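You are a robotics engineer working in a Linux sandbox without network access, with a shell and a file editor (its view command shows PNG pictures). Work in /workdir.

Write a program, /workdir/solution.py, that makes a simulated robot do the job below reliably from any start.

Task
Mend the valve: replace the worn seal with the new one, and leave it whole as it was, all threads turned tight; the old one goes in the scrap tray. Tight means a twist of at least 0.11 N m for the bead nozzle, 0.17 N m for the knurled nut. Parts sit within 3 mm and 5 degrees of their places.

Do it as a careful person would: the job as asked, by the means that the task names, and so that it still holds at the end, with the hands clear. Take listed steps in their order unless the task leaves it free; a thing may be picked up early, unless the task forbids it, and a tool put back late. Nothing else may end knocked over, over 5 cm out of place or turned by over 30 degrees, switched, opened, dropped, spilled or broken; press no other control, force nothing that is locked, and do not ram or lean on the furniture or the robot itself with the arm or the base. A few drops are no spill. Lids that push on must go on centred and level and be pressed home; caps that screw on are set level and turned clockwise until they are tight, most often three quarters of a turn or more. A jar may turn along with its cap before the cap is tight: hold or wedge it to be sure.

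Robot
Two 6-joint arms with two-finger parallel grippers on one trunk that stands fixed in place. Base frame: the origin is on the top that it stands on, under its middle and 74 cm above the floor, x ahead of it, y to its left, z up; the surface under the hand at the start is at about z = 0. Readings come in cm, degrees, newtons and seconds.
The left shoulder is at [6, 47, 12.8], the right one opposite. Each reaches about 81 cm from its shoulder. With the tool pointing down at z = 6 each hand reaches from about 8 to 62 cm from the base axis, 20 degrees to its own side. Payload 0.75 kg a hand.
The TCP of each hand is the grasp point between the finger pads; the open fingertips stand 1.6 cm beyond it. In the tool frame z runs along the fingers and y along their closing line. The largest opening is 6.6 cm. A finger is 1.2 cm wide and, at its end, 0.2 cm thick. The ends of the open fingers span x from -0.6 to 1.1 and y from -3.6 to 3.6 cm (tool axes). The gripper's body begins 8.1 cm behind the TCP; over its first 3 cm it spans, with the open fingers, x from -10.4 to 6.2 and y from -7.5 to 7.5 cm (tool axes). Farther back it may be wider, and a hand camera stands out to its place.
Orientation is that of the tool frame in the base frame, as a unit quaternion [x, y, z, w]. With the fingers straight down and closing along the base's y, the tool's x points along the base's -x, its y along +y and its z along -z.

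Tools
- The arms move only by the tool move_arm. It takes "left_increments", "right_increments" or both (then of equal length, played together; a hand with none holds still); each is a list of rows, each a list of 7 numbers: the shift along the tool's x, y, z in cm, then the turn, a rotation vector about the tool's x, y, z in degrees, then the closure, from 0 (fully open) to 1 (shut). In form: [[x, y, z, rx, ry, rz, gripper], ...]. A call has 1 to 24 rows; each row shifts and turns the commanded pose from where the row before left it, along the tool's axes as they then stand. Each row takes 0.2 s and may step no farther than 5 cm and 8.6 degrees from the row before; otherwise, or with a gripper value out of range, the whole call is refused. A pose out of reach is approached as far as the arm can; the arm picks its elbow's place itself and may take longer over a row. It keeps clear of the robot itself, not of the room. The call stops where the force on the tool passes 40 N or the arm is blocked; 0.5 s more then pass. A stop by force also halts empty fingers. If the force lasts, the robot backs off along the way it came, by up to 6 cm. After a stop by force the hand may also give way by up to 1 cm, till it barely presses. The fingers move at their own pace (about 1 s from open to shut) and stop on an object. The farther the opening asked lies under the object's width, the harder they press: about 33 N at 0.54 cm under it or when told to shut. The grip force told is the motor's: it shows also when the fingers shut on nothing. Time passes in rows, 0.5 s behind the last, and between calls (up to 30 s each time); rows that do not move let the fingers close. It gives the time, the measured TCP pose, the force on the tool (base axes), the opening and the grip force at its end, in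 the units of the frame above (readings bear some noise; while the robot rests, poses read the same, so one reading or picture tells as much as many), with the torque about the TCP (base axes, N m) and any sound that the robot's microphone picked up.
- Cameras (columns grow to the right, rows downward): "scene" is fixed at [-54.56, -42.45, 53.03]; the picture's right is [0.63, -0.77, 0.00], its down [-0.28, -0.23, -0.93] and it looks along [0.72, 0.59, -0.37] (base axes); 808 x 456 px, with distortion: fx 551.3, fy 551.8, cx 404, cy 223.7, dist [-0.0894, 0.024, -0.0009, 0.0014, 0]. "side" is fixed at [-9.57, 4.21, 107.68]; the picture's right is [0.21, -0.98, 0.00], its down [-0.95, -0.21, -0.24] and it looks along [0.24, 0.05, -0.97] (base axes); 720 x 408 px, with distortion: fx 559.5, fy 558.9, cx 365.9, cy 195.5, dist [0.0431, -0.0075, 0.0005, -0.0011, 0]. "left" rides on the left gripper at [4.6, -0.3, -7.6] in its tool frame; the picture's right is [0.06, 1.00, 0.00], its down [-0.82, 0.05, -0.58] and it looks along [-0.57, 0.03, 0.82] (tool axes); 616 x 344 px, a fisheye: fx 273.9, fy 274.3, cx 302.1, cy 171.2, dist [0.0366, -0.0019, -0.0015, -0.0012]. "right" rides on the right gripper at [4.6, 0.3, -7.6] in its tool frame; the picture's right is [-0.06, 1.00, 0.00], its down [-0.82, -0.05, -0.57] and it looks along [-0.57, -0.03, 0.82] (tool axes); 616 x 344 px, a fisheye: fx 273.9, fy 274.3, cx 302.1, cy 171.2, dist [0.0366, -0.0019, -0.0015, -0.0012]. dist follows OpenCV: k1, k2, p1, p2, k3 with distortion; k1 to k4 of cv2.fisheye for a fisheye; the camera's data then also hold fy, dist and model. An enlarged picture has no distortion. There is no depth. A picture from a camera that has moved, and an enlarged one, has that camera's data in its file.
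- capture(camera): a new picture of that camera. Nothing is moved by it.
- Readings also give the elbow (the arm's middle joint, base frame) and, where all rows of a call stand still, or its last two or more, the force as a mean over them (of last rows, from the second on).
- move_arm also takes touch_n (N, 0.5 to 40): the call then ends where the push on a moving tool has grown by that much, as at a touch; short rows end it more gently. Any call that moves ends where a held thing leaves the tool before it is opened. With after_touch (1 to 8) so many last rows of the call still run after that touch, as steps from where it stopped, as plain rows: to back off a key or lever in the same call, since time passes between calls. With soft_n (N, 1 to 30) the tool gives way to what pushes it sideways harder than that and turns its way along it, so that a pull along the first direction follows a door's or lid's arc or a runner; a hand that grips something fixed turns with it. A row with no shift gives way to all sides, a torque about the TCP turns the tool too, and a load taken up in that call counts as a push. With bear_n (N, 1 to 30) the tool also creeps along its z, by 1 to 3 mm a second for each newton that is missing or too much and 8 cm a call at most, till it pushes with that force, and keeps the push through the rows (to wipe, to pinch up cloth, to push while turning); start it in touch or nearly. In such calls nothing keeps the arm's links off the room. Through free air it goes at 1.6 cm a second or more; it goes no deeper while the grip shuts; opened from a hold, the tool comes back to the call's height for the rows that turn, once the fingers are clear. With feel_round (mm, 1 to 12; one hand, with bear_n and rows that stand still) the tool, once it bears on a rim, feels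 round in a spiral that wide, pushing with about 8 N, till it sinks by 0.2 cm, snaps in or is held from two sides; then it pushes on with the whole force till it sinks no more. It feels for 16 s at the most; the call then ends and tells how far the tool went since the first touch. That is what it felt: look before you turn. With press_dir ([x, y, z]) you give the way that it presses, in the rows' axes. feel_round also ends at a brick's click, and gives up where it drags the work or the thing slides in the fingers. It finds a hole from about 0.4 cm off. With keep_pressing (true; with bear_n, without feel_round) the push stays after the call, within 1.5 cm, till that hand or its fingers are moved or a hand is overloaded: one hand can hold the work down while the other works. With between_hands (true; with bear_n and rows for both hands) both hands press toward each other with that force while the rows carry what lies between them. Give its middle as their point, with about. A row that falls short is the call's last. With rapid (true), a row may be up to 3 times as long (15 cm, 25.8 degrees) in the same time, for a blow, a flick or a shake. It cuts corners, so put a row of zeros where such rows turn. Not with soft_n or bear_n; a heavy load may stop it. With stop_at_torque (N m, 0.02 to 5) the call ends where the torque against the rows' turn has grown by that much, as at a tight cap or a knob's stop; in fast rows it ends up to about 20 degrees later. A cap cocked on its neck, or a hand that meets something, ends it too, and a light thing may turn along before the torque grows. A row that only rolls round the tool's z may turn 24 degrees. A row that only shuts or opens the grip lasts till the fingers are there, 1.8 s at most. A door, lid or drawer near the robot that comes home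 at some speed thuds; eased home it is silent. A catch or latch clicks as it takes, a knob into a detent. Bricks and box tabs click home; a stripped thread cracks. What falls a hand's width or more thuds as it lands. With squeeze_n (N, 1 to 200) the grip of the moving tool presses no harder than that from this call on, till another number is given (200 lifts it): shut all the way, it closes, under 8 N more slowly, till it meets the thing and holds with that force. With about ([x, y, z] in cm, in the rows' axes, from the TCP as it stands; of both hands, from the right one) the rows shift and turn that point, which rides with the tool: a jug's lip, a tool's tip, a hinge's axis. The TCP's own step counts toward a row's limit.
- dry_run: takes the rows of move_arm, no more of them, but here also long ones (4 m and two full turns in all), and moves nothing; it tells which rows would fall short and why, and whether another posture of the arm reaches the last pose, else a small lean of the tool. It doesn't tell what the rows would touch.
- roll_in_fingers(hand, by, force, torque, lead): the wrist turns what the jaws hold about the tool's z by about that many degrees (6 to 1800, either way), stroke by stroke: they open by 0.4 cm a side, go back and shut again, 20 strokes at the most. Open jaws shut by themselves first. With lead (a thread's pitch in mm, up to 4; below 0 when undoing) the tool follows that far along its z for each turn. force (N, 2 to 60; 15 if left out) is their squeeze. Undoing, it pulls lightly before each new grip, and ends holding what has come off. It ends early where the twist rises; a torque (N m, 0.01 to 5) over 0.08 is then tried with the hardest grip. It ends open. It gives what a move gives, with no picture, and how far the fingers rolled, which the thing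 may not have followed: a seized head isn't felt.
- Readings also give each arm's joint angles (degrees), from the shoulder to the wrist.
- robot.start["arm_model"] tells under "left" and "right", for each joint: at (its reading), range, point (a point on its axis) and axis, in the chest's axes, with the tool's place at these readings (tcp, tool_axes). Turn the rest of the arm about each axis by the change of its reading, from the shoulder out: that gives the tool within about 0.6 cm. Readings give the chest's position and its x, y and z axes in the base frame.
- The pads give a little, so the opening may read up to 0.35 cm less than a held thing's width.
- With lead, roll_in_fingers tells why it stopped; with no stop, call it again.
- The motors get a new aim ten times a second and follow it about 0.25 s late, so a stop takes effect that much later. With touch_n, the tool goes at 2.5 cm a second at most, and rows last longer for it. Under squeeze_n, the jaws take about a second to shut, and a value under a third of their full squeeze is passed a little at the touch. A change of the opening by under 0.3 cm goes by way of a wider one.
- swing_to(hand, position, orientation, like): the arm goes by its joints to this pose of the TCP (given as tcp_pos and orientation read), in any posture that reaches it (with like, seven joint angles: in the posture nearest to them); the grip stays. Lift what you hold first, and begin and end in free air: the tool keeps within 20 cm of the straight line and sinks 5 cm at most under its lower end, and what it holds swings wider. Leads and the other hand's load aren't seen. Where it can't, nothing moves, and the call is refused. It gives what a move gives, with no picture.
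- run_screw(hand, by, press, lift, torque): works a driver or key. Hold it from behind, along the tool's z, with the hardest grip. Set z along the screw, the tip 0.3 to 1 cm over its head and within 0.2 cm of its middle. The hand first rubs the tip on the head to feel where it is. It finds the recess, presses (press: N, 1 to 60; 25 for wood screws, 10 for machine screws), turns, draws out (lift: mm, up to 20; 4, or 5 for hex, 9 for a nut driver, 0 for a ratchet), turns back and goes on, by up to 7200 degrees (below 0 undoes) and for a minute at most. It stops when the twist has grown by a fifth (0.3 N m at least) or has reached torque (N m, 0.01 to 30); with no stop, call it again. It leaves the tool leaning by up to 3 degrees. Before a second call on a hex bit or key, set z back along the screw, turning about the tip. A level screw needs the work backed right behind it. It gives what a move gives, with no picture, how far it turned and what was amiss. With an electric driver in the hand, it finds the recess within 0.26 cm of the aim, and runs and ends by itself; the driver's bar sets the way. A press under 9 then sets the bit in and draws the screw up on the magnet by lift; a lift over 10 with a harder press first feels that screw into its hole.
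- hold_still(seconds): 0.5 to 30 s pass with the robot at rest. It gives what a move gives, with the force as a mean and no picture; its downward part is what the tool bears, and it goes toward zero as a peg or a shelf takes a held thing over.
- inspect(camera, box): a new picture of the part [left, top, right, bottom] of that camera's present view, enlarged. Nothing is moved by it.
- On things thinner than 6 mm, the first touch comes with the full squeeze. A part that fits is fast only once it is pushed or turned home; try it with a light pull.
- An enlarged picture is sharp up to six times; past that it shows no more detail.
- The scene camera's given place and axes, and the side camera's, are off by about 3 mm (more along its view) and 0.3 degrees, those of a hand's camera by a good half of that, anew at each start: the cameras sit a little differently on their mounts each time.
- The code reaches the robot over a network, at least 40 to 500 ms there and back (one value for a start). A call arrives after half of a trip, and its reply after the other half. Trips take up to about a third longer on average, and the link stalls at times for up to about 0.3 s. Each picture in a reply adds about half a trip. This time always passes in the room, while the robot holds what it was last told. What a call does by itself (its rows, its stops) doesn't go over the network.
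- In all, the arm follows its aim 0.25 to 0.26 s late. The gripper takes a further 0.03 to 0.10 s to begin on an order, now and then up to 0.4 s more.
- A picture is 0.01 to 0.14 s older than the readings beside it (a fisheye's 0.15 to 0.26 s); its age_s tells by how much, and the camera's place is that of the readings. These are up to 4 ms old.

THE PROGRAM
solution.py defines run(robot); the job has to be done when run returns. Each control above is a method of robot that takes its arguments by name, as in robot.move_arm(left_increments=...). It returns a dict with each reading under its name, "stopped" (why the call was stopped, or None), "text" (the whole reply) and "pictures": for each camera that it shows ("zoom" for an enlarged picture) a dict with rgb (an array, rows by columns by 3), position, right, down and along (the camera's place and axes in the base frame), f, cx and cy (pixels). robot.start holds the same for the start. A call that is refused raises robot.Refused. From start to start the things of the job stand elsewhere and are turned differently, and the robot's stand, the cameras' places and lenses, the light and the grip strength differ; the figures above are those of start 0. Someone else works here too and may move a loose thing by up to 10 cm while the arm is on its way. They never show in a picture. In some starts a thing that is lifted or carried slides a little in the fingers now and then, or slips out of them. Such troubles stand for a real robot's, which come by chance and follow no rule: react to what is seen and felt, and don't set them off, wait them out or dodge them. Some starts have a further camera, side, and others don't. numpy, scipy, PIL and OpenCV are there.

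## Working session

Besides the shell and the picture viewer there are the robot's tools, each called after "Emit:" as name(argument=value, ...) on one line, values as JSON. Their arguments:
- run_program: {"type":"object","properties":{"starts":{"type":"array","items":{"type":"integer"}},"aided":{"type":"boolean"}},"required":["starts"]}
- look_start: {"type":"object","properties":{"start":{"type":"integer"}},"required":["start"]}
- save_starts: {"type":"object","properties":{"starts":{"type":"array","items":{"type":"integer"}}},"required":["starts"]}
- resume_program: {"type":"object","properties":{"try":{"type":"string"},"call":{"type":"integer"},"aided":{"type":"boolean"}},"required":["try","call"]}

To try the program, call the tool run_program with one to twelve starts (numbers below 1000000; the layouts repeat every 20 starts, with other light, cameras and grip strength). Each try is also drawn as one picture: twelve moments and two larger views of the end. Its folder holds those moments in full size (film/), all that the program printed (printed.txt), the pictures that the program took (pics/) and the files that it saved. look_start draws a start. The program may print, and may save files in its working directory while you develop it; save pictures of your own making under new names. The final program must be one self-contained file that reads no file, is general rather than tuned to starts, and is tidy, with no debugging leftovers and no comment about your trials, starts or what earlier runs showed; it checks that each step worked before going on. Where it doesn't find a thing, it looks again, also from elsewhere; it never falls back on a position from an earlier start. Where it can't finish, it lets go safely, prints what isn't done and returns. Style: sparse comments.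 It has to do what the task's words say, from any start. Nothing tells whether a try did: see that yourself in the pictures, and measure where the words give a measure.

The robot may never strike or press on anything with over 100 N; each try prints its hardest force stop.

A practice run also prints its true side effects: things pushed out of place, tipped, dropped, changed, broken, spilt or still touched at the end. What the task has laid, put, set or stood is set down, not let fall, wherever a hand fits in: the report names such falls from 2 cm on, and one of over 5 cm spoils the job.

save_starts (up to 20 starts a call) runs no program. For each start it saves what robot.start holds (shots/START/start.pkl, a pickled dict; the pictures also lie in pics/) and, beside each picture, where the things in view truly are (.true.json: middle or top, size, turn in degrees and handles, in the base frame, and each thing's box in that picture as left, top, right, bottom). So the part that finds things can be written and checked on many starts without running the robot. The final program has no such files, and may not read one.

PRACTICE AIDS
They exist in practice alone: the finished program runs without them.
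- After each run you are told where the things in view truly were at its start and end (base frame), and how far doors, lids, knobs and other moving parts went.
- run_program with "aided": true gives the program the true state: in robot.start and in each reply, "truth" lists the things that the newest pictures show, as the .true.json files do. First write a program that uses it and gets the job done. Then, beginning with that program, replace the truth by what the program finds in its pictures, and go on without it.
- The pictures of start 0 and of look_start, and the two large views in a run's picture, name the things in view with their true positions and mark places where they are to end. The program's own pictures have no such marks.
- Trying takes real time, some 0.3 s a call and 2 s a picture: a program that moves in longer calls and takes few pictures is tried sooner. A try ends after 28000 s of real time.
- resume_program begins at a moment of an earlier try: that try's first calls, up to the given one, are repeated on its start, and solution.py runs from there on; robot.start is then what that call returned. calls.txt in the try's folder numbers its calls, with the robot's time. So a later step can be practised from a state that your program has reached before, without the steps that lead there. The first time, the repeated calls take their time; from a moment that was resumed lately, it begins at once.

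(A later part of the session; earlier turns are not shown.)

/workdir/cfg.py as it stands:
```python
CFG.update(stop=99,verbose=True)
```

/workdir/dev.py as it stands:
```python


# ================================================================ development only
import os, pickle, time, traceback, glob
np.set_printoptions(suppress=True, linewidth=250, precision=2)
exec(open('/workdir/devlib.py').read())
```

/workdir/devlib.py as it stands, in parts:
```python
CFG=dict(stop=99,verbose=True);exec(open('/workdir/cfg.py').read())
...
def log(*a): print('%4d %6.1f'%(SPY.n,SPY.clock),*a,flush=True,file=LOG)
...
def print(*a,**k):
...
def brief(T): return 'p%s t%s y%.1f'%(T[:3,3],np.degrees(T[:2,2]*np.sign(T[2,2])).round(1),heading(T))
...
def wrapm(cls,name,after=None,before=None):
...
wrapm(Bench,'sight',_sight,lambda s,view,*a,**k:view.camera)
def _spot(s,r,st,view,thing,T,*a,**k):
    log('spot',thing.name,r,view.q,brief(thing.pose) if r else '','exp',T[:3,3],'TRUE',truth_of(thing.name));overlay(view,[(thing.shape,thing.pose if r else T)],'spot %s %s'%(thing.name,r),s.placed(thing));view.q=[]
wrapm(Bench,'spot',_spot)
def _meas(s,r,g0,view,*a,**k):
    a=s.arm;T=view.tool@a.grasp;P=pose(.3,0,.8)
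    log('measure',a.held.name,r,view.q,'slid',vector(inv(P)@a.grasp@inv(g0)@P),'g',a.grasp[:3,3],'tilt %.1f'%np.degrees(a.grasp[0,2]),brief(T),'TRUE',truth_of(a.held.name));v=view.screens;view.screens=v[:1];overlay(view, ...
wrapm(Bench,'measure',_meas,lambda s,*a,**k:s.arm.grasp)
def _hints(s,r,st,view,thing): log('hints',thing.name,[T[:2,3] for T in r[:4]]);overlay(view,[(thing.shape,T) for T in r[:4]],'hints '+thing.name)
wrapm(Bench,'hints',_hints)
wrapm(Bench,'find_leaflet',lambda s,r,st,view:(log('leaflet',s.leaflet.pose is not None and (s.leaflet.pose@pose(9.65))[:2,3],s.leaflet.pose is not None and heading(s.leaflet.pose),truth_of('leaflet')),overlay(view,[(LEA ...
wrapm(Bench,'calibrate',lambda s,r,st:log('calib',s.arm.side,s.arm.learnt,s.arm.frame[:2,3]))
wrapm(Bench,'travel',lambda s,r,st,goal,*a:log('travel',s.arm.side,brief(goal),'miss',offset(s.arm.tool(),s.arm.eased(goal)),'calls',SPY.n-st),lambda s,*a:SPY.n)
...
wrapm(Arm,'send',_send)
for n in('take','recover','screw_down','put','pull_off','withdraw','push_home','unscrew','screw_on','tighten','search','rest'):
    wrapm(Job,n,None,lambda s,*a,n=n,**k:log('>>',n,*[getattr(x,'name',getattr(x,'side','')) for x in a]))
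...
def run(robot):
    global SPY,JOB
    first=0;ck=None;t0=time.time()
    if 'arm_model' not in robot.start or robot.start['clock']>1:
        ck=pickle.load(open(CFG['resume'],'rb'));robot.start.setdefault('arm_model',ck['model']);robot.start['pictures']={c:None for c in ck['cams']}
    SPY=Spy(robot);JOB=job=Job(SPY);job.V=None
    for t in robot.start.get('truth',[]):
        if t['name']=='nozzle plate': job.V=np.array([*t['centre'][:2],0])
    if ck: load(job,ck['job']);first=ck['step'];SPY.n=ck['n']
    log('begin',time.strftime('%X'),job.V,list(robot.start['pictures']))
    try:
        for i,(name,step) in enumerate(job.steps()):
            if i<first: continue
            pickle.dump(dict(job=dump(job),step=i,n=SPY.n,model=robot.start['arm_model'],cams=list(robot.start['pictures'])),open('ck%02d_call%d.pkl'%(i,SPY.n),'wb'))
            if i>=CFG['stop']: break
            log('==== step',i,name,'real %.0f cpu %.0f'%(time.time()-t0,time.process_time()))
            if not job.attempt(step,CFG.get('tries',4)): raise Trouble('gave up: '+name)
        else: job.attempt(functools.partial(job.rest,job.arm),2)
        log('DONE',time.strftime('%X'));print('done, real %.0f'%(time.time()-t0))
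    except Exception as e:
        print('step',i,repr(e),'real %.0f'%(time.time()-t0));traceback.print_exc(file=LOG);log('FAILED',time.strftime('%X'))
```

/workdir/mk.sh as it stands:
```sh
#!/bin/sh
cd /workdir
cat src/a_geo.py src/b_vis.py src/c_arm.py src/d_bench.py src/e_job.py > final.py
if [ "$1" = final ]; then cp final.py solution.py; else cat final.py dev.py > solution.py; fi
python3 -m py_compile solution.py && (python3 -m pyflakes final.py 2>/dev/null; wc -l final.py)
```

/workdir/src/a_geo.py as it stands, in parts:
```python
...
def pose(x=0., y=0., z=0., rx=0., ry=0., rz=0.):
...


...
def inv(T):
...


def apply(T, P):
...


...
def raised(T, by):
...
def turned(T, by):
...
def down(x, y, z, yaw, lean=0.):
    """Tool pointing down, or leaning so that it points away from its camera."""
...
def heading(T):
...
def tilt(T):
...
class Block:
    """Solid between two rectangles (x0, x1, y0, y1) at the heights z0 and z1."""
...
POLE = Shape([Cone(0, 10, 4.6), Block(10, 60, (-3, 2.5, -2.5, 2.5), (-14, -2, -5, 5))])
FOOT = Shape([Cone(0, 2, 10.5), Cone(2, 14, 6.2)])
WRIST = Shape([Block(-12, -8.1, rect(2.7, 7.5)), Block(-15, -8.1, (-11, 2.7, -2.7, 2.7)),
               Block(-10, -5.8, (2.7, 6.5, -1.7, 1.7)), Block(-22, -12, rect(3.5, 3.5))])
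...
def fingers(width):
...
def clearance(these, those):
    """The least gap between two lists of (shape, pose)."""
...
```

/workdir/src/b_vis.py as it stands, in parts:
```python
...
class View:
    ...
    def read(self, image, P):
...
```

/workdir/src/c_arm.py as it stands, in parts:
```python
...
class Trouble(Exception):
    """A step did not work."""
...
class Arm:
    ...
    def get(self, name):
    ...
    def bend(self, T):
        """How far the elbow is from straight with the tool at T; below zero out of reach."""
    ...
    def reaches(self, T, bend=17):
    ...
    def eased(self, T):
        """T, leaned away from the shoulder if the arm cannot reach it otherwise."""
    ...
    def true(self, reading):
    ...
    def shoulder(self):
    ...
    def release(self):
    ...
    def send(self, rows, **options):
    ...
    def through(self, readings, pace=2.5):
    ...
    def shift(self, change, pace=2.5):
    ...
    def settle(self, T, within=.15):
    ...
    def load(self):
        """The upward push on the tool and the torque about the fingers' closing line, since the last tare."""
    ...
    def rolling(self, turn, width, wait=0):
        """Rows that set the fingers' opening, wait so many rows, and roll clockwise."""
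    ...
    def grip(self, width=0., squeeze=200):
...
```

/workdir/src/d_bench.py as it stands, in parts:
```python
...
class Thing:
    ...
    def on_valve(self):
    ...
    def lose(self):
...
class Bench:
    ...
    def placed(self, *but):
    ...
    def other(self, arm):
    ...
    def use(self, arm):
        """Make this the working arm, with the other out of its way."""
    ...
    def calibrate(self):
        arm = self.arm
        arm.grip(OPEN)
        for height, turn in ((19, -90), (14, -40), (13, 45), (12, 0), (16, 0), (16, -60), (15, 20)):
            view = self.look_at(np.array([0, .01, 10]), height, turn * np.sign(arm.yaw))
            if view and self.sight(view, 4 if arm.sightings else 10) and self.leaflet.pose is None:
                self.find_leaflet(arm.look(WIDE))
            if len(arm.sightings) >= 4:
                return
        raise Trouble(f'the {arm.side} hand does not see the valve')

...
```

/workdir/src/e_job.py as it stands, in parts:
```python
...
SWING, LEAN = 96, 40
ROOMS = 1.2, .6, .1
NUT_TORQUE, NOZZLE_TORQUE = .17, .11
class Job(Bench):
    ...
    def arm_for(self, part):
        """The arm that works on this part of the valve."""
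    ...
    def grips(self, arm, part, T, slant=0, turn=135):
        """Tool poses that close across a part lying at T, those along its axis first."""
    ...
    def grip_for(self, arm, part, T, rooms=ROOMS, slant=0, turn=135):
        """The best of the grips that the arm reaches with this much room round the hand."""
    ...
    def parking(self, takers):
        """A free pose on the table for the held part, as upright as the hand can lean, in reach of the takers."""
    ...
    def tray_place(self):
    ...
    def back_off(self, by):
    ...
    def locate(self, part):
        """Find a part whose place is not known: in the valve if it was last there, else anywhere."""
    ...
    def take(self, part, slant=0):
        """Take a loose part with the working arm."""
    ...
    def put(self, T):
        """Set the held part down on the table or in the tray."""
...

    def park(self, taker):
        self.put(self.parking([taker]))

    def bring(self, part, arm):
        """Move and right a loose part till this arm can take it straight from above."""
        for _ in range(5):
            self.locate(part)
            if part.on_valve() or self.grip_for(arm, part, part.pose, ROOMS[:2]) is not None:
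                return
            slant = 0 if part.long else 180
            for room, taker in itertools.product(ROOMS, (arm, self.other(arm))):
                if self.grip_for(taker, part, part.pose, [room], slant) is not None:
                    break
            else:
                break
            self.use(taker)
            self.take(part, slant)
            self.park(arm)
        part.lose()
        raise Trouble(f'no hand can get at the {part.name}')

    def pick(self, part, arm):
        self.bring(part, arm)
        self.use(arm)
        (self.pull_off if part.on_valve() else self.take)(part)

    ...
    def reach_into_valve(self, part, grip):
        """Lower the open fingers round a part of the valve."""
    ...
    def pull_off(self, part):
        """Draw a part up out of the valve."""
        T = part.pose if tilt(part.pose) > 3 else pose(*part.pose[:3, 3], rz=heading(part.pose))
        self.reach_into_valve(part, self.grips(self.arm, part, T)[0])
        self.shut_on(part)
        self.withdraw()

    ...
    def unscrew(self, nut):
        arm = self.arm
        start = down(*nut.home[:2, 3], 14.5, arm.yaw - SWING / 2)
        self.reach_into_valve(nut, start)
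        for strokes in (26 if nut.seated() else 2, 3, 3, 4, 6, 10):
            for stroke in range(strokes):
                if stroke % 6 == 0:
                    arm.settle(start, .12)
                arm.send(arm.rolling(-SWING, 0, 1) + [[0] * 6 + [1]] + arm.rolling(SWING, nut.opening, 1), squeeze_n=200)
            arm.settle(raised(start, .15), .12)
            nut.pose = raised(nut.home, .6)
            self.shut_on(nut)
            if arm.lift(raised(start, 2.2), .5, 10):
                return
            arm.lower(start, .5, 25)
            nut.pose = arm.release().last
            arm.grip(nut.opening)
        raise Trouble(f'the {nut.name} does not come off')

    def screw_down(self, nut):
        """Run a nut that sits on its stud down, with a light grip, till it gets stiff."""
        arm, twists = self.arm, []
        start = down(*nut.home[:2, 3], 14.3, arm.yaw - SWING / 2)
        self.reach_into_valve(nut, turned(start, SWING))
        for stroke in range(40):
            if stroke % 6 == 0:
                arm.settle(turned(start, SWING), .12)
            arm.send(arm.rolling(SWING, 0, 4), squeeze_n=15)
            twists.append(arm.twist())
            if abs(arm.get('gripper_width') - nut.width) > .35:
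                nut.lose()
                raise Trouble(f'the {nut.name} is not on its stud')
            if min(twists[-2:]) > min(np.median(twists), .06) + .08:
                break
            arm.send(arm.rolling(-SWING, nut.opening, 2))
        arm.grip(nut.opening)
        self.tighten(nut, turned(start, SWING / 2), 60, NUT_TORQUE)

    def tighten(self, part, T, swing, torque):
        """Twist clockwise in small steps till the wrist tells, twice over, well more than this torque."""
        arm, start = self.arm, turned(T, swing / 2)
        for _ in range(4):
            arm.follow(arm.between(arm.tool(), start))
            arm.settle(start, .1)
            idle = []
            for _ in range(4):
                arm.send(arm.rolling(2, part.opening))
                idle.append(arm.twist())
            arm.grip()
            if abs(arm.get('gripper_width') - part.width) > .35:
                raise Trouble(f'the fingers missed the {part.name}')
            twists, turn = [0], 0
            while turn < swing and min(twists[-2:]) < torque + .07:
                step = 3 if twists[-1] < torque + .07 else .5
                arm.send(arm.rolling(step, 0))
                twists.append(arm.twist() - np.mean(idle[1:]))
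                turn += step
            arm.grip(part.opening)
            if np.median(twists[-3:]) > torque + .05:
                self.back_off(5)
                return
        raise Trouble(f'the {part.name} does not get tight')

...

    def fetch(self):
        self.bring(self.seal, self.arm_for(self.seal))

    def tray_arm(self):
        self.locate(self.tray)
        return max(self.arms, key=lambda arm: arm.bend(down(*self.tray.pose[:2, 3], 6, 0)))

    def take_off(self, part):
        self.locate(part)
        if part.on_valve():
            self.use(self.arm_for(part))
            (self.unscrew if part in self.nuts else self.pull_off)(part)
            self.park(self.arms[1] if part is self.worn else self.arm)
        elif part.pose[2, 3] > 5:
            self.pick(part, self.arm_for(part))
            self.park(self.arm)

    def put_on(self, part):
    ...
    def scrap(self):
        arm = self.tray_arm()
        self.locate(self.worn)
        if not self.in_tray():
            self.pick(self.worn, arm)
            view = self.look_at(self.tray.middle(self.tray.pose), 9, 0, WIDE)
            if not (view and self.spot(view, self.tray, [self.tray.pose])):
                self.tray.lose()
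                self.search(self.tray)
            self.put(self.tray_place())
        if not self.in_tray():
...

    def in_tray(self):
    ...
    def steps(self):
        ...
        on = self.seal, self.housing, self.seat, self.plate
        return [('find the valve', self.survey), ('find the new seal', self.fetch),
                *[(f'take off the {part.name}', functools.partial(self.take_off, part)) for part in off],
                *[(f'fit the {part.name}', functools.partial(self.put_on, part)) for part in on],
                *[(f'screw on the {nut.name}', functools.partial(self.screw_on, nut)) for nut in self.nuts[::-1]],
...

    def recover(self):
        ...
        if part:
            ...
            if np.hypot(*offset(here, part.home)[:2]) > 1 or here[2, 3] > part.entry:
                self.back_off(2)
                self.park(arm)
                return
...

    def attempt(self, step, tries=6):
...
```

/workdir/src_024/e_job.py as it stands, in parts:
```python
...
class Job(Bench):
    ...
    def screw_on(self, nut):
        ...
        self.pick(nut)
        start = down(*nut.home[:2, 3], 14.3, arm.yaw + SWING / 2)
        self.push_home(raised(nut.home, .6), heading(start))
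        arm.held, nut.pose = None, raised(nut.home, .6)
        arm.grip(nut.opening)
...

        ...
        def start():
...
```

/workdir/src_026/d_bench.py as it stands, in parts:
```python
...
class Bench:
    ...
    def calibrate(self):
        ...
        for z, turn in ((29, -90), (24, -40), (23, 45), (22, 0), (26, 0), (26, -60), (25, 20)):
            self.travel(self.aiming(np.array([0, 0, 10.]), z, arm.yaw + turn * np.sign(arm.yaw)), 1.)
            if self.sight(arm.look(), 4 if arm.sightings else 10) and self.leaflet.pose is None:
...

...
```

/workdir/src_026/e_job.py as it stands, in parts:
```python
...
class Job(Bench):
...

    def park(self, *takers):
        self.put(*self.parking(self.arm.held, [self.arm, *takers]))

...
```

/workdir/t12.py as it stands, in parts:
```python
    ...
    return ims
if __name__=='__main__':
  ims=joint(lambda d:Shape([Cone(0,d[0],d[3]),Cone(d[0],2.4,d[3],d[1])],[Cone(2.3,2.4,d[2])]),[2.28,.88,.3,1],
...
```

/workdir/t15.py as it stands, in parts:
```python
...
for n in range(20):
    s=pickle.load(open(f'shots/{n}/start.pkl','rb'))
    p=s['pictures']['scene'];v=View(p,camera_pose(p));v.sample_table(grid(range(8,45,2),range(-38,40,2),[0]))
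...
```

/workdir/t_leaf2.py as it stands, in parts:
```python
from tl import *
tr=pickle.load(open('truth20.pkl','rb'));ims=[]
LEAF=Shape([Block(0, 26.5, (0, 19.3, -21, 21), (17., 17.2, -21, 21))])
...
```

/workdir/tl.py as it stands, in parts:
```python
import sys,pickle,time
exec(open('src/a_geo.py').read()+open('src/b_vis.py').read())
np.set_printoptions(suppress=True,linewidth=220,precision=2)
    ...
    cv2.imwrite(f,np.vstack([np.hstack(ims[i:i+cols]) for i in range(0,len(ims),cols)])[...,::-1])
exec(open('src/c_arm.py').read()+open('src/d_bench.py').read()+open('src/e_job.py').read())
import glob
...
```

```bash
cd /workdir && python3 - <<'EOF'
def sub(f,a,b):
    s=open(f).read();assert s.count(a)==1,(f,a,s.count(a));open(f,'w').write(s.replace(a,b))
e='src/e_job.py'
sub(e,'''        start = down(*nut.home[:2, 3], 14.3, arm.yaw - SWING / 2)
        self.reach_into_valve(nut, turned(start, SWING))
''','''        start = down(*nut.home[:2, 3], 14.3, arm.yaw + SWING / 2)
        self.reach_into_valve(nut, start)
''')
sub(e,"arm.settle(turned(start, SWING), .12)","arm.settle(start, .12)")
sub(e,"arm.rolling(SWING, 0, 4)","arm.rolling(SWING, 0, 2)")
sub(e,"arm.rolling(-SWING, nut.opening, 2)","arm.rolling(-SWING, nut.opening, 1)")
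sub(e,"self.tighten(nut, turned(start, SWING / 2), 60, NUT_TORQUE)","self.tighten(nut, turned(start, -SWING / 2), 60, NUT_TORQUE)")
sub(e,"step = 3 if twists[-1] < torque + .07 else .5","step = np.clip(15 * (torque + .11 - twists[-1]), .5, 3)")
sub(e,"T = part.pose if tilt(part.pose) > 3 else pose(*part.pose[:3, 3], rz=heading(part.pose))","T = part.pose if part.long else pose(*part.pose[:3, 3])")
sub(e,'''    def park(self, taker):
        self.put(self.parking([taker]))''','''    def park(self, *takers):
        self.put(self.parking(takers or [self.arm]))''')
sub(e,'''            self.park(self.arms[1] if part is self.worn else self.arm)
        elif part.pose[2, 3] > 5:
            self.pick(part, self.arm_for(part))
            self.park(self.arm)
''','''            self.park(*self.arms * (part is self.worn))
        elif part.pose[2, 3] > 5:
            self.move(part, self.arm_for(part))
        if part.pose[2, 3] > 5:
            raise Trouble(f'the {part.name} is still on the valve')
''')
sub(e,'''                self.back_off(2)
                self.park(arm)''','''                self.back_off(2)
                self.park()''')
s=open(e).read();a=s.index('    def bring(');b=s.index('    def pick(')
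s=s[:a]+'''    def move(self, part, arm):
        """Have whichever hand gets at a loose part park it for this arm."""
        slant = 0 if part.long else 180
        for room, taker in itertools.product(ROOMS, (arm, self.other(arm))):
            if self.grip_for(taker, part, part.pose, [room], slant) is not None:
                self.use(taker)
                self.take(part, slant)
                self.park(arm)
                return
        part.lose()
        raise Trouble(f'no hand can get at the {part.name}')

    def bring(self, part, arm):
        """Move and right a loose part till this arm can take it straight from above."""
        for _ in range(5):
            self.locate(part)
            if part.on_valve() or self.grip_for(arm, part, part.pose, ROOMS[:2]) is not None:
                return
            self.move(part, arm)
        raise Trouble(f'the {part.name} does not stand up')

'''+s[b:]
open(e,'w').write(s)
sub(e,'''    def fetch(self):
        self.bring(self.seal, self.arm_for(self.seal))

    def tray_arm(self):
        self.locate(self.tray)
        return max(self.arms, key=lambda arm: arm.bend(down(*self.tray.pose[:2, 3], 6, 0)))
''','''    def lay_out(self, *parts):
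        for part in parts:
            self.bring(part, self.arm_for(part))
''')
sub(e,'''        arm = self.tray_arm()
        self.locate(self.worn)
        if not self.in_tray():
            self.pick(self.worn, arm)
''','''        self.locate(self.tray)
        self.locate(self.worn)
        if not self.in_tray():
            self.pick(self.worn, max(self.arms, key=lambda arm: arm.bend(down(*self.tray.pose[:2, 3], 6, 0))))
''')
sub(e,'''('find the new seal', self.fetch),
                *[(f'take off the {part.name}', functools.partial(self.take_off, part)) for part in off],
''','''('find the new seal', functools.partial(self.lay_out, self.seal)),
                *[(f'take off the {part.name}', functools.partial(self.take_off, part)) for part in off],
                ('lay out the parts', functools.partial(self.lay_out, *on, *self.nuts)),
''')
sub('src/d_bench.py',"np.array([0, .01, 10])","np.array([0, 0, 10.])")
sub('src/a_geo.py',"Block(-15, -8.1, (-11, 2.7, -2.7, 2.7))","Block(-15, -8.6, (-10.8, 2.7, -2.7, 2.7))")
d='dev.py'
sub(d,'''def _spot(s,r,st,view,thing,T,*a,**k):
    log('spot',thing.name,r,view.q,brief(thing.pose) if r else '',''','''def _spot(s,r,st,view,thing,T,*a,**k):
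    T=T[0];log('spot',thing.name,r,view.q if len(view.q)<3 else [view.q[0],max(view.q[1:-2] or [0]),*view.q[-2:]],brief(thing.pose)+' tilt %.0f'%tilt(thing.pose) if r else '',''')
sub(d,"[T[:2,3] for T in r[:4]]","[T[:3,3] for T in r[:4]]")
sub(d,"'tilt %.1f'%np.degrees(a.grasp[0,2])","'slant %.1f'%a.slant()")
sub(d,"for n in('take','recover',","for n in('take','move','recover',")
sub(d,"log('calib',s.arm.side,s.arm.learnt,s.arm.frame[:2,3])","log('calib',s.arm.side,s.arm.learnt,s.arm.frame[:2,3],apply(s.arm.lens,s.arm.tips)[:,2]-1.6)")
sub(d,"        for i,(name,step) in enumerate(job.steps()):\n","        for i,(name,step) in enumerate(job.steps()):\n            if i==first and CFG.get('hook'): CFG['hook'](job)\n")
EOF
./mk.sh; cat > t19.py <<'EOF'
from tl import *
TR=pickle.load(open('truth20.pkl','rb'))
V=dict(enumerate([(16,0),(26,-10),(26,0),(31,-10),(26,5),(31,-10),(31,5),(26,-5),(26,5),(26,-5),(36,-5),(26,0),(36,-10),(26,-5),(21,-5),(31,0),(26,-5),(31,-10),(31,-10),(26,-5)]))
S=dict(enumerate([(17.2,-24.7),(22.7,-23.5),(16.6,-5.9),(15.9,-26.7),(32.2,-15.2),(27,-24.7),(17.8,7.3),(21.9,-29.1),(32.9,-1.3),(22.3,-23.8),(12.2,-14.3),(24.7,-16.5),(30.8,-28.7),(15.2,-18.8),(14.7,-18.6),(13.6,-0.4),(23.1,-26.2),(19,-17.8),(6.7,-19.3),(11.8,-9.8)]))
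class R: Refused=KeyError
def setup(n):
    r=R();r.start=pickle.load(open(f'shots/{n}/start.pkl','rb'));j=Job(r);F=pose(*V[n])
    for a in j.arms: a.frame=F
    j.fixtures[1:]=[(POLE,inv(F))]+[(FOOT,pose(*a.shoulder())) for a in j.arms]
    j.seal.pose=pose(*np.subtract(S[n],V[n]));j.arm=j.arm_for(j.seal)
    import json
    for f in glob.glob(f'shots/{n}/pics/*scene*.true.json')+glob.glob(f'shots/{n}/pics/*side*.true.json'):
        t=json.load(open(f));t=t if isinstance(t,list) else t.get('things',t)
        for x in t:
            if x['name']=='leaflet' and 'centre' in x: j.leaflet.pose=pose(*np.subtract(x['centre'][:2],V[n]),rz=x['yaw']+90)@pose(-9.65)
    return j
if __name__=='__main__':
  for n in range(20):
    j=setup(n);arm=j.arm;t0=time.time();out=[n,arm.side,j.leaflet.pose is not None]
    g=j.grip_for(arm,j.seal,j.seal.pose,ROOMS[:2])
    if g is not None: out+=['direct',round(heading(g)),round(clearance([(fingers(3.2),g),(WRIST,g)],j.placed(j.seal)),1)]
    else:
        for room,a in itertools.product(ROOMS,(arm,j.other(arm))):
            g=j.grip_for(a,j.seal,j.seal.pose,[room],180)
            if g is not None: break
        if g is None: out+=['NONE']
        else:
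            j.arm=a;a.held=j.seal;G=inv(g)@j.seal.pose;a.grasp=G@pose(rz=heading(inv(G)));j.seal.pose=None
            T=j.parking([arm]);out+=[a.side,room,round(heading(g)),'slant',round(a.slant()),'park',T[:3,3],round(heading(T))];j.seal.pose=pose(*T[:2,3]);a.held=None;j.arm=arm
    for p in (*j.nuts,j.plate,j.seat,j.housing,j.worn):
        a=j.arm=j.arm_for(p);g=j.grips(a,p,p.home)[0];G=inv(g)@p.home;a.held=p;a.grasp=G@pose(rz=0 if p.long else heading(inv(G)));p.pose=None
        T=j.parking(j.arms if p is j.worn else [a]);p.pose=T;a.held=None;out+=[a.side[0],T[:2,3].tolist()]
    out+=[[j.grip_for(j.arm_for(p),p,p.pose,ROOMS[:1]) is not None for p in (j.seal,j.housing,j.seat,j.plate,*j.nuts)].count(False)]
    j.tray.pose=pose(-8.5,33);a=j.arm=j.arms[1];j.worn.pose=None;T=j.tray_place();out+=['tray',T[:2,3]-(-8.5,33),round(heading(T))]
    print(*out,'%.1fs'%(time.time()-t0))
EOF
python3 t19.py
```

```text
1446 final.py
0 right True direct 90 6.4 r [-3.0, -15.0] l [-3.0, 15.0] r [-9.0, -25.5] r [4.5, -15.0] r [10.5, -28.5] r [12.0, -4.5] 0 tray [ 0. -2.] -90 4.6s
1 right True direct -150 1.7 r [-10.5, -9.0] r [-12.0, -3.0] r [7.5, -18.0] r [-10.5, -16.5] r [-3.0, -25.5] r [-12.0, 4.5] 0 tray [0. 0.] -90 3.2s
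2 right True direct 150 0.7 r [-7.5, -13.5] l [-6.0, 13.5] r [0.0, -19.5] r [-12.0, 1.5] r [-16.5, -15.0] r [-12.0, 9.0] 0 tray [0. 0.] -90 3.4s
3 right False direct 90 6.1 r [-10.5, -9.0] r [-12.0, -3.0] r [-3.0, -19.5] r [6.0, -15.0] r [-19.5, -4.5] r [-12.0, 4.5] 0 tray [0. 0.] -90 3.1s
4 left True left 1.2 -90 slant 30 park [-7.5 16.5  0. ] -90 r [-3.0, -15.0] l [-10.5, 10.5] l [3.0, 19.5] l [-12.0, 3.0] l [-18.0, 13.5] l [-12.0, -4.5] 0 tray [ 1. -1.] -90 3.5s
5 right True direct 105 1.4 r [-10.5, -9.0] r [-12.0, -3.0] r [4.5, -19.5] r [-12.0, -16.5] r [-19.5, -6.0] r [-12.0, 4.5] 0 tray [0. 0.] -90 2.9s
6 left True direct -90 2.1 l [-6.0, 13.5] l [-12.0, 9.0] l [1.5, 19.5] l [-13.5, 16.5] l [-22.5, 10.5] l [-12.0, -6.0] 0 tray [0. 0.] -90 3.0s
7 right True direct 90 6.4 r [-10.5, -9.0] r [-3.0, -15.0] r [-18.0, -15.0] r [-12.0, 0.0] r [-12.0, 12.0] r [-16.5, -4.5] 0 tray [0. 0.] -90 4.4s
8 left True left 0.1 30 slant -10 park [-10.5  10.5   0. ] -135 r [-3.0, -15.0] l [-3.0, 15.0] l [7.5, 18.0] l [-12.0, 3.0] l [-10.5, 22.5] l [-12.0, -4.5] 0 tray [ 1. -1.] -90 12.8s
9 right True direct 90 1.8 r [-10.5, -9.0] r [3.0, -15.0] r [-18.0, -15.0] r [-12.0, 0.0] r [-12.0, 12.0] r [-16.5, -4.5] 0 tray [0. 0.] -90 5.2s
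10 right False direct 90 4.9 r [-10.5, -9.0] r [-12.0, -3.0] r [-3.0, -19.5] r [-12.0, -16.5] r [12.0, -10.5] r [-12.0, 4.5] 0 tray [0. 0.] -90 4.4s
11 right True direct 120 1.7 r [-7.5, -13.5] l [-6.0, 13.5] r [-16.5, -16.5] r [-12.0, 0.0] r [7.5, -18.0] r [-12.0, 7.5] 0 tray [0. 0.] -90 3.8s
12 right True direct 90 1.9 r [-10.5, -9.0] r [-12.0, -3.0] r [-19.5, -12.0] r [3.0, -15.0] r [-12.0, 9.0] r [-21.0, 1.5] 0 tray [0. 0.] -90 2.9s
13 right True direct 90 3.9 r [-3.0, -15.0] r [-13.5, -7.5] r [-3.0, -27.0] r [4.5, -15.0] r [-12.0, 12.0] r [-12.0, 0.0] 0 tray [0. 0.] -90 3.9s
14 right True direct 90 1.6 r [0.0, -16.5] r [-12.0, -9.0] r [0.0, -28.5] r [-13.5, -16.5] r [-10.5, 13.5] r [-10.5, -3.0] 0 tray [0. 0.] -90 7.5s
15 right True direct 90 1.5 r [-10.5, -9.0] l [-6.0, 13.5] r [-3.0, -19.5] r [-12.0, -16.5] r [7.5, -21.0] r [-12.0, 4.5] 0 tray [0. 0.] -90 4.3s
16 right True direct 90 3.9 r [-10.5, -9.0] r [-6.0, -15.0] r [-18.0, -15.0] r [-12.0, 0.0] r [-12.0, 12.0] r [-16.5, -4.5] 0 tray [0. 0.] -90 6.7s
17 right True direct 75 1.7 r [-7.5, -13.5] r [-12.0, 0.0] r [0.0, -19.5] r [-15.0, -15.0] r [-19.5, 0.0] r [-12.0, 9.0] 0 tray [0. 0.] -90 3.7s
18 right True direct 90 3.8 r [-10.5, -9.0] r [-12.0, -3.0] r [-3.0, -19.5] r [-12.0, -16.5] r [12.0, -10.5] r [-12.0, 4.5] 0 tray [0. 0.] -90 3.4s
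19 right True direct 90 2.6 r [-7.5, -13.5] r [-1.5, -16.5] r [-16.5, -16.5] r [-12.0, 3.0] r [-3.0, -28.5] r [-10.5, 10.5] 0 tray [0. 0.] -90 5.5sTraceback (most recent call last):
  File "<stdin>", line 83, in <module>
  File "<stdin>", line 2, in sub
AssertionError: ('dev.py', "def _spot(s,r,st,view,thing,T,*a,**k):\n    log('spot',thing.name,r,view.q,brief(thing.pose) if r else '',", 0)
```

```bash
cd /workdir && wc -l dev.py devlib.py && python3 - <<'EOF'
def sub(f,a,b):
    s=open(f).read();assert s.count(a)==1,(f,a,s.count(a));open(f,'w').write(s.replace(a,b))
d='devlib.py'
sub(d,'''def _spot(s,r,st,view,thing,T,*a,**k):
    log('spot',thing.name,r,view.q,brief(thing.pose) if r else '',''','''def _spot(s,r,st,view,thing,T,*a,**k):
    T=T[0];log('spot',thing.name,r,view.q if len(view.q)<3 else [view.q[0],max(view.q[1:-2] or [0]),*view.q[-2:]],brief(thing.pose)+' tilt %.0f'%tilt(thing.pose) if r else '',''')
sub(d,"[T[:2,3] for T in r[:4]]","[T[:3,3] for T in r[:4]]")
sub(d,"'tilt %.1f'%np.degrees(a.grasp[0,2])","'slant %.1f'%a.slant()")
sub(d,"for n in('take','recover',","for n in('take','move','recover',")
sub(d,"log('calib',s.arm.side,s.arm.learnt,s.arm.frame[:2,3])","log('calib',s.arm.side,s.arm.learnt,s.arm.frame[:2,3],apply(s.arm.lens,s.arm.tips)[:,2]-1.6)")
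sub(d,"        for i,(name,step) in enumerate(job.steps()):\n","        for i,(name,step) in enumerate(job.steps()):\n            if i>=first and CFG.get('hook'): CFG['hook'](job,i)\n")
EOF
cat > t20.py <<'EOF'
from t19 import *
j=setup(8);p=j.seal;oth=j.placed(p);print(j.leaflet.pose[:2,3],heading(j.leaflet.pose))
for a in j.arms:
    rows=[]
    for g in j.grips(a,p,p.pose,180):
        if not(a.reaches(g,24)): continue
        c=[min(clearance([(sh,U)],oth) for U in (g,raised(g,3),a.eased(raised(g,7)))) for sh in (fingers(3.2),WRIST)]
        rows.append((min(c),heading(g),np.degrees(np.arctan2(inv(g)[2,0]*0+(inv(g)@p.pose@pose(rz=heading(g)))[2,0],-g[2,2])),*c,a.bend(g),a.reaches(a.eased(raised(g,7)))))
    print(a.side);print(np.array(sorted(rows)[::-1][:10]))
EOF
python3 t20.py
```

```text
   6 dev.py
 101 devlib.py
 107 total
[16.23  6.04] -11.0
right
[[  0.4  135.    30.     0.4    0.73  62.1    1.  ]
 [  0.35  30.   -10.     0.37   0.35  38.22   1.  ]
 [  0.25 120.    30.     0.25   0.98  71.11   1.  ]
 [  0.24 120.    20.     0.24   0.93  66.4    1.  ]
 [  0.16 105.    10.     0.16   0.53  63.28   1.  ]
 [  0.14 105.    20.     0.14   1.3   71.55   1.  ]
 [  0.12 105.    30.     0.12   1.32  78.49   1.  ]
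 [  0.11 150.    30.     0.44   0.11  51.51   1.  ]
 [  0.11  90.    30.     0.11   1.96  84.04   1.  ]
 [  0.11  90.    20.     0.11   0.78  75.41   1.  ]]
left
[[   0.44 -150.     30.      0.44    1.05   42.04    1.  ]
 [   0.44 -150.     20.      0.44    0.98   43.35    1.  ]
 [   0.4  -135.     30.      0.4     1.05   54.4     1.  ]
 [   0.37 -165.     30.      0.78    0.37   25.34    1.  ]
 [   0.35   30.    -10.      0.37    0.35   43.98    1.  ]
 [   0.22 -120.     40.      0.22    0.25   68.62    1.  ]
 [   0.21   45.    -20.      0.32    0.21   52.22    1.  ]
 [   0.08  -60.      0.      0.08    0.32   42.75    1.  ]
 [   0.07   15.      0.      0.75    0.07   43.74    1.  ]
 [   0.04 -150.     10.      0.47    0.04   44.      1.  ]]
```

```bash
cd /workdir && python3 - <<'EOF'
def sub(f,a,b):
    s=open(f).read();assert s.count(a)==1,(f,a,s.count(a));open(f,'w').write(s.replace(a,b))
e='src/e_job.py'
sub(e,"ROOMS = 1.2, .6, .1","ROOMS = 1.2, .6, .3, .1")
sub(e,'''        slant = 0 if part.long else 180
        for room, taker in itertools.product(ROOMS, (arm, self.other(arm))):
''','''        for room, slant, taker in itertools.product(ROOMS, [0] if part.long else [0, 180], (arm, self.other(arm))):
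''')
sub(e,"functools.partial(self.lay_out, self.seal)","functools.partial(self.locate, self.seal)")
s=open('t19.py').read()
a=s.index("    g=j.grip_for(arm,j.seal,j.seal.pose,ROOMS[:2])");b=s.index("    for p in (*j.nuts,j.plate");c=s.index("    out+=[[j.grip_for")
first=s[a:b].replace("for room,a in itertools.product(ROOMS,(arm,j.other(arm))):","for room,sl,a in itertools.product(ROOMS,(0,180),(arm,j.other(arm))):").replace("[room],180)","[room],sl)")
open('t19.py','w').write(s[:a]+s[b:c]+"    j.arm=arm\n"+first+s[c:])
EOF
./mk.sh; python3 t19.py
```

```text
1445 final.py
0 right True r [-3.0, -15.0] l [-3.0, 15.0] r [-9.0, -25.5] r [4.5, -15.0] r [10.5, -28.5] r [12.0, -4.5] direct 90 3.0 0 tray [ 0. -2.] -90 4.2s
1 right True r [-10.5, -9.0] r [-12.0, -3.0] r [7.5, -18.0] r [-10.5, -16.5] r [-3.0, -25.5] r [-12.0, 4.5] direct 105 1.8 0 tray [0. 0.] -90 3.6s
2 right True r [-7.5, -13.5] l [-6.0, 13.5] r [0.0, -19.5] r [-12.0, 1.5] r [-16.5, -15.0] r [-12.0, 9.0] direct 90 1.2 0 tray [0. 0.] -90 4.6s
3 right False r [-10.5, -9.0] r [-12.0, -3.0] r [-3.0, -19.5] r [6.0, -15.0] r [-19.5, -4.5] r [-12.0, 4.5] direct 90 4.0 0 tray [0. 0.] -90 4.2s
4 left True r [-3.0, -15.0] l [-6.0, 13.5] l [-13.5, 7.5] l [3.0, 15.0] l [-3.0, 25.5] l [-12.0, -4.5] right 1.2 90 slant 0 park [-10.5 -12.    0. ] 90 0 tray [ 1. -1.] -60 4.2s
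5 right True r [-10.5, -9.0] r [-12.0, -3.0] r [4.5, -19.5] r [-12.0, -16.5] r [-19.5, -6.0] r [-12.0, 4.5] direct 105 2.1 0 tray [0. 0.] -90 3.7s
6 left True l [-6.0, 13.5] l [-12.0, 9.0] l [1.5, 19.5] l [-13.5, 16.5] l [-22.5, 10.5] l [-12.0, -6.0] direct -90 3.0 0 tray [0. 0.] -90 3.8s
7 right True r [-10.5, -9.0] r [-3.0, -15.0] r [-18.0, -15.0] r [-12.0, 0.0] r [-12.0, 12.0] r [-16.5, -4.5] direct 90 5.8 0 tray [0. 0.] -90 6.4s
8 left True r [-3.0, -15.0] l [-6.0, 13.5] l [-13.5, 7.5] l [3.0, 15.0] l [-3.0, 25.5] l [-12.0, -4.5] direct 15 0.7 1 tray [ 1. -1.] -60 6.5s
9 right True r [-10.5, -9.0] r [3.0, -15.0] r [-18.0, -15.0] r [-12.0, 0.0] r [-12.0, 12.0] r [-16.5, -4.5] direct 90 1.8 0 tray [0. 0.] -90 8.4s
10 right False r [-10.5, -9.0] r [-12.0, -3.0] r [-3.0, -19.5] r [-12.0, -16.5] r [12.0, -10.5] r [-12.0, 4.5] direct 90 4.9 0 tray [0. 0.] -90 4.8s
11 right True r [-7.5, -13.5] l [-6.0, 13.5] r [-16.5, -16.5] r [-12.0, 0.0] r [7.5, -18.0] r [-12.0, 7.5] direct 60 1.3 0 tray [0. 0.] -90 6.4s
12 right True r [-10.5, -9.0] r [-12.0, -3.0] r [-19.5, -12.0] r [3.0, -15.0] r [-12.0, 9.0] r [-21.0, 1.5] direct 90 2.3 0 tray [0. 0.] -90 5.2s
13 right True r [-3.0, -15.0] r [-13.5, -7.5] r [-3.0, -27.0] r [4.5, -15.0] r [-12.0, 12.0] r [-12.0, 0.0] direct 90 2.9 0 tray [0. 0.] -90 7.7s
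14 right True r [0.0, -16.5] r [-12.0, -9.0] r [0.0, -28.5] r [-13.5, -16.5] r [-10.5, 13.5] r [-10.5, -3.0] direct 90 2.0 0 tray [0. 0.] -90 11.4s
15 right True r [-10.5, -9.0] l [-6.0, 13.5] r [-3.0, -19.5] r [-12.0, -16.5] r [7.5, -21.0] r [-12.0, 4.5] direct 90 1.5 0 tray [0. 0.] -90 5.3s
16 right True r [-10.5, -9.0] r [-6.0, -15.0] r [-18.0, -15.0] r [-12.0, 0.0] r [-12.0, 12.0] r [-16.5, -4.5] direct 90 3.5 0 tray [0. 0.] -90 8.3s
17 right True r [-7.5, -13.5] r [-12.0, 0.0] r [0.0, -19.5] r [-15.0, -15.0] r [-19.5, 0.0] r [-12.0, 9.0] direct 90 1.6 0 tray [0. 0.] -90 5.8s
18 right True r [-10.5, -9.0] r [-12.0, -3.0] r [-3.0, -19.5] r [-12.0, -16.5] r [12.0, -10.5] r [-12.0, 4.5] direct 90 3.8 0 tray [0. 0.] -90 5.4s
19 right True r [-7.5, -13.5] r [-1.5, -16.5] r [-16.5, -16.5] r [-12.0, 3.0] r [-3.0, -28.5] r [-10.5, 10.5] direct 90 2.6 0 tray [0. 0.] -90 7.0s
```

```bash
cd /workdir && cat >> devlib.py <<'EOF'
RNG=np.random.default_rng()
def _drop(phase):
    def f(job,*a,**k):
        arm=job.arm;key=(arm.held.name,phase);D=CFG.get('drops',[])
        if key in D:
            D.remove(key)
            if phase=='off' and not arm.held.long: arm.shift(np.r_[RNG.normal(0,CFG.get('spread',1.2),2),0,0,0,0])
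            if phase=='on' and not arm.held.long:
                arm.through([arm.aim@pose(ry=RNG.choice([-1,1])*RNG.uniform(22,35))])
            w=arm.get('gripper_width');part=arm.release();arm.grip(w+1.5);log('TESTDROP',key)
            raise Trouble('test drop')
    return f
wrapm(Job,'park',None,_drop('off'));wrapm(Job,'push_home',None,_drop('on'))
EOF
cat > cfg.py <<'EOF'
CFG.update(stop=4,verbose=True,tries=5,drops=[('knurled nut','off')])
def _hook(job,i):
    if i==3:
        log('==== test righting');job.attempt(lambda:job.lay_out(job.nuts[0]),3)
        arm=job.arm_for(job.seal)
        def tip():
            job.pick(job.seal,arm);a=job.arm
            a.through([a.aim@pose(z=-2)@pose(ry=RNG.choice([-1,1])*38)]);a.send([[0,0,0,0,0,0,0]]*3);a.release();job.back_off(5)
        job.attempt(tip,2);log('==== test righting seal');job.attempt(lambda:job.lay_out(job.seal),3);CFG['stop']=3
CFG['hook']=_hook
EOF
./mk.sh
```

```text
1445 final.py
```

Emit:
run_program(starts=[5,7,13,14,16,19], aided=true)

```text
start 5: the program ran to its end; ended at 417 s after 226 calls; force stops 0; side effects: none; picture: runs/028_start5/film.png
truly, at the start (base frame, cm): seal middle [27.0, -24.7, 1.0], turned 143.0 degrees; valve housing middle [30.2, -10.0, 8.6], turned -90.0 degrees; nozzle plate middle [31.0, -10.0, 11.6], turned -90.0 degrees; bead nozzle middle [31.0, -10.0, 14.5], turned -90.0 degrees; knurled nut middle [31.0, -5.4, 13.0], turned -90.0 degrees; knurled nut middle [31.0, -14.6, 13.0], turned -90.0 degrees; scrap tray top [22.5, 23.0, 0.4], turned -90.0 degrees; leaflet middle [59.7, -23.1, 13.3], turned -87.0 degrees; scrap tray middle [22.5, 23.0, 1.3], turned -90.0 degrees
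truly, at the end (base frame, cm): seal middle [19.1, -23.3, 1.0], turned 132.0 degrees; valve housing middle [30.2, -10.0, 8.6], turned -90.0 degrees; nozzle plate middle [31.0, -10.0, 11.6], turned -90.0 degrees; bead nozzle middle [31.0, -10.0, 14.5], turned -90.0 degrees; knurled nut middle [31.0, -5.4, 13.0], turned -90.0 degrees; knurled nut middle [37.3, -9.6, 1.2], turned 177.0 degrees; scrap tray top [22.5, 23.0, 0.4], turned -90.0 degrees; scrap tray middle [22.5, 23.0, 1.3], turned -90.0 degrees; leaflet middle [59.8, -23.2, 13.3], turned -87.0 degrees
77 Trouble: test drop.
112 Trouble: the fingers missed the knurled nut.
124 Trouble: no hand can get at the knurled nut.
143 Trouble: the knurled nut is not where it was.
226 done, real 550

start 7: the program ran to its end; ended at 811 s after 530 calls; force stops 0; side effects: none; picture: runs/028_start7/film.png
truly, at the start (base frame, cm): seal middle [21.9, -29.1, 1.0], turned -120.0 degrees; valve housing middle [25.2, -5.0, 8.6], turned -90.0 degrees; nozzle plate middle [26.0, -5.0, 11.6], turned -90.0 degrees; bead nozzle middle [26.0, -5.0, 14.5], turned -90.0 degrees; knurled nut middle [26.0, -0.4, 13.0], turned -90.0 degrees; knurled nut middle [26.0, -9.6, 13.0], turned -90.0 degrees; scrap tray top [17.5, 28.0, 0.4], turned -90.0 degrees; leaflet middle [49.7, -6.6, 13.3], turned -106.0 degrees; scrap tray middle [17.5, 28.0, 1.3], turned -90.0 degrees
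truly, at the end (base frame, cm): seal middle [24.2, -23.1, 1.2], turned -167.0 degrees; valve housing middle [25.2, -5.0, 8.6], turned -90.0 degrees; nozzle plate middle [26.0, -5.0, 11.6], turned -90.0 degrees; bead nozzle middle [26.0, -5.0, 14.5], turned -90.0 degrees; knurled nut middle [26.0, -0.4, 13.0], turned -90.0 degrees; knurled nut middle [16.4, -19.4, 1.0], turned 120.0 degrees; scrap tray top [17.5, 28.0, 0.4], turned -90.0 degrees; leaflet middle [50.0, -6.7, 13.3], turned -105.0 degrees; scrap tray middle [17.5, 28.0, 1.3], turned -90.0 degrees
80 Trouble: test drop.
304 Trouble: the fingers met something over the new seal.
500 Trouble: the fingers met something over the new seal.
525 Trouble: the fingers met something over the new seal.
530 done, real 1059

start 13: the program ran to its end; ended at 387 s after 205 calls; force stops 0; side effects: none; picture: runs/028_start13/film.png
truly, at the start (base frame, cm): seal middle [15.2, -18.8, 1.0], turned 122.0 degrees; valve housing middle [25.2, -5.0, 8.6], turned -90.0 degrees; nozzle plate middle [26.0, -5.0, 11.6], turned -90.0 degrees; bead nozzle middle [26.0, -5.0, 14.5], turned -90.0 degrees; knurled nut middle [26.0, -0.4, 13.0], turned -90.0 degrees; knurled nut middle [26.0, -9.6, 13.0], turned -90.0 degrees; scrap tray top [17.5, 28.0, 0.4], turned -90.0 degrees; leaflet middle [49.4, -3.8, 13.3], turned -99.0 degrees; scrap tray middle [17.5, 28.0, 1.3], turned -90.0 degrees
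truly, at the end (base frame, cm): seal middle [16.4, -5.1, 1.0], turned 117.0 degrees; valve housing middle [25.2, -5.0, 8.6], turned -90.0 degrees; nozzle plate middle [26.0, -5.0, 11.6], turned -90.0 degrees; bead nozzle middle [26.0, -5.0, 14.5], turned -90.0 degrees; knurled nut middle [26.0, -0.4, 13.0], turned -90.0 degrees; knurled nut middle [23.2, -21.6, 1.0], turned -147.0 degrees; scrap tray top [17.5, 28.0, 0.4], turned -90.0 degrees; leaflet middle [49.9, -3.7, 13.3], turned -98.0 degrees; scrap tray middle [17.5, 28.0, 1.3], turned -90.0 degrees
76 Trouble: test drop.
205 done, real 484

start 14: the program ran to its end; ended at 252 s after 151 calls; force stops 0; side effects: none; picture: runs/028_start14/film.png
truly, at the start (base frame, cm): seal middle [14.7, -18.6, 1.0], turned -119.0 degrees; valve housing middle [20.2, -5.0, 8.6], turned -90.0 degrees; nozzle plate middle [21.0, -5.0, 11.6], turned -90.0 degrees; bead nozzle middle [21.0, -5.0, 14.5], turned -90.0 degrees; knurled nut middle [21.0, -0.4, 13.0], turned -90.0 degrees; knurled nut middle [21.0, -9.6, 13.0], turned -90.0 degrees; scrap tray top [12.5, 28.0, 0.4], turned -90.0 degrees; leaflet middle [44.1, -7.9, 13.3], turned -109.0 degrees; scrap tray middle [12.5, 28.0, 1.3], turned -90.0 degrees
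truly, at the end (base frame, cm): seal middle [9.5, -12.2, 1.0], turned 14.0 degrees; valve housing middle [20.2, -5.0, 8.6], turned -90.0 degrees; nozzle plate middle [21.0, -5.0, 11.6], turned -90.0 degrees; bead nozzle middle [21.0, -5.0, 14.5], turned -90.0 degrees; knurled nut middle [21.0, -0.4, 13.0], turned -90.0 degrees; knurled nut middle [23.9, -20.1, 1.0], turned -138.0 degrees; scrap tray top [12.5, 28.0, 0.4], turned -90.0 degrees; leaflet middle [44.1, -7.9, 13.3], turned -109.0 degrees; scrap tray middle [12.5, 28.0, 1.3], turned -90.0 degrees
76 Trouble: test drop.
151 done, real 345

start 16: the program ran to its end; ended at 236 s after 130 calls; force stops 0; side effects: none; picture: runs/028_start16/film.png
truly, at the start (base frame, cm): seal middle [23.1, -26.2, 1.0], turned -109.0 degrees; valve housing middle [25.2, -5.0, 8.6], turned -90.0 degrees; nozzle plate middle [26.0, -5.0, 11.6], turned -90.0 degrees; bead nozzle middle [26.0, -5.0, 14.5], turned -90.0 degrees; knurled nut middle [26.0, -0.4, 13.0], turned -90.0 degrees; knurled nut middle [26.0, -9.6, 13.0], turned -90.0 degrees; scrap tray top [17.5, 28.0, 0.4], turned -90.0 degrees; leaflet middle [44.9, -0.8, 13.3], turned -91.0 degrees; scrap tray middle [17.5, 28.0, 1.3], turned -90.0 degrees
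truly, at the end (base frame, cm): seal middle [23.1, -26.2, 1.0], turned -109.0 degrees; valve housing middle [25.2, -5.0, 8.6], turned -90.0 degrees; nozzle plate middle [26.0, -5.0, 11.6], turned -90.0 degrees; bead nozzle middle [26.0, -5.0, 14.5], turned -90.0 degrees; knurled nut middle [26.0, -0.4, 13.0], turned -90.0 degrees; knurled nut middle [30.2, -19.3, 1.3], turned 26.0 degrees; scrap tray top [17.5, 28.0, 0.4], turned -90.0 degrees; leaflet middle [44.9, -0.8, 13.3], turned -91.0 degrees; scrap tray middle [17.5, 28.0, 1.3], turned -90.0 degrees
77 Trouble: test drop.
115 Trouble: the fingers met something over the knurled nut.
121 Trouble: the right arm fell short.
123 Trouble: the right arm fell short.
126 Trouble: the right arm fell short.
129 Trouble: the right arm fell short.
130 done, real 300

start 19: the program ran to its end; ended at 438 s after 238 calls; force stops 0; side effects: av nut1 on the floor; picture: runs/028_start19/film.png
truly, at the start (base frame, cm): seal middle [11.8, -9.8, 1.0], turned -106.0 degrees; valve housing middle [25.2, -5.0, 8.6], turned -90.0 degrees; nozzle plate middle [26.0, -5.0, 11.6], turned -90.0 degrees; bead nozzle middle [26.0, -5.0, 14.5], turned -90.0 degrees; knurled nut middle [26.0, -0.4, 13.0], turned -90.0 degrees; knurled nut middle [26.0, -9.6, 13.0], turned -90.0 degrees; scrap tray top [17.5, 28.0, 0.4], turned -90.0 degrees; leaflet middle [49.5, -4.8, 13.3], turned -98.0 degrees; scrap tray middle [17.5, 28.0, 1.3], turned -90.0 degrees
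truly, at the end (base frame, cm): seal middle [19.0, -21.8, 1.0], turned -138.0 degrees; valve housing middle [25.2, -5.0, 8.6], turned -90.0 degrees; nozzle plate middle [26.0, -5.0, 11.6], turned -90.0 degrees; bead nozzle middle [26.0, -5.0, 14.5], turned -90.0 degrees; knurled nut middle [26.0, -0.4, 13.0], turned -90.0 degrees; knurled nut middle [59.8, -77.1, -72.8], turned -128.0 degrees; scrap tray top [17.5, 28.0, 0.4], turned -90.0 degrees; scrap tray middle [17.5, 28.0, 1.3], turned -90.0 degrees; leaflet middle [49.5, -4.8, 13.3], turned -98.0 degrees
81 Trouble: test drop.
107 Trouble: no hand can get at the knurled nut.
117 Trouble: no hand can get at the knurled nut.
127 Trouble: no hand can get at the knurled nut.
238 done, real 594
```

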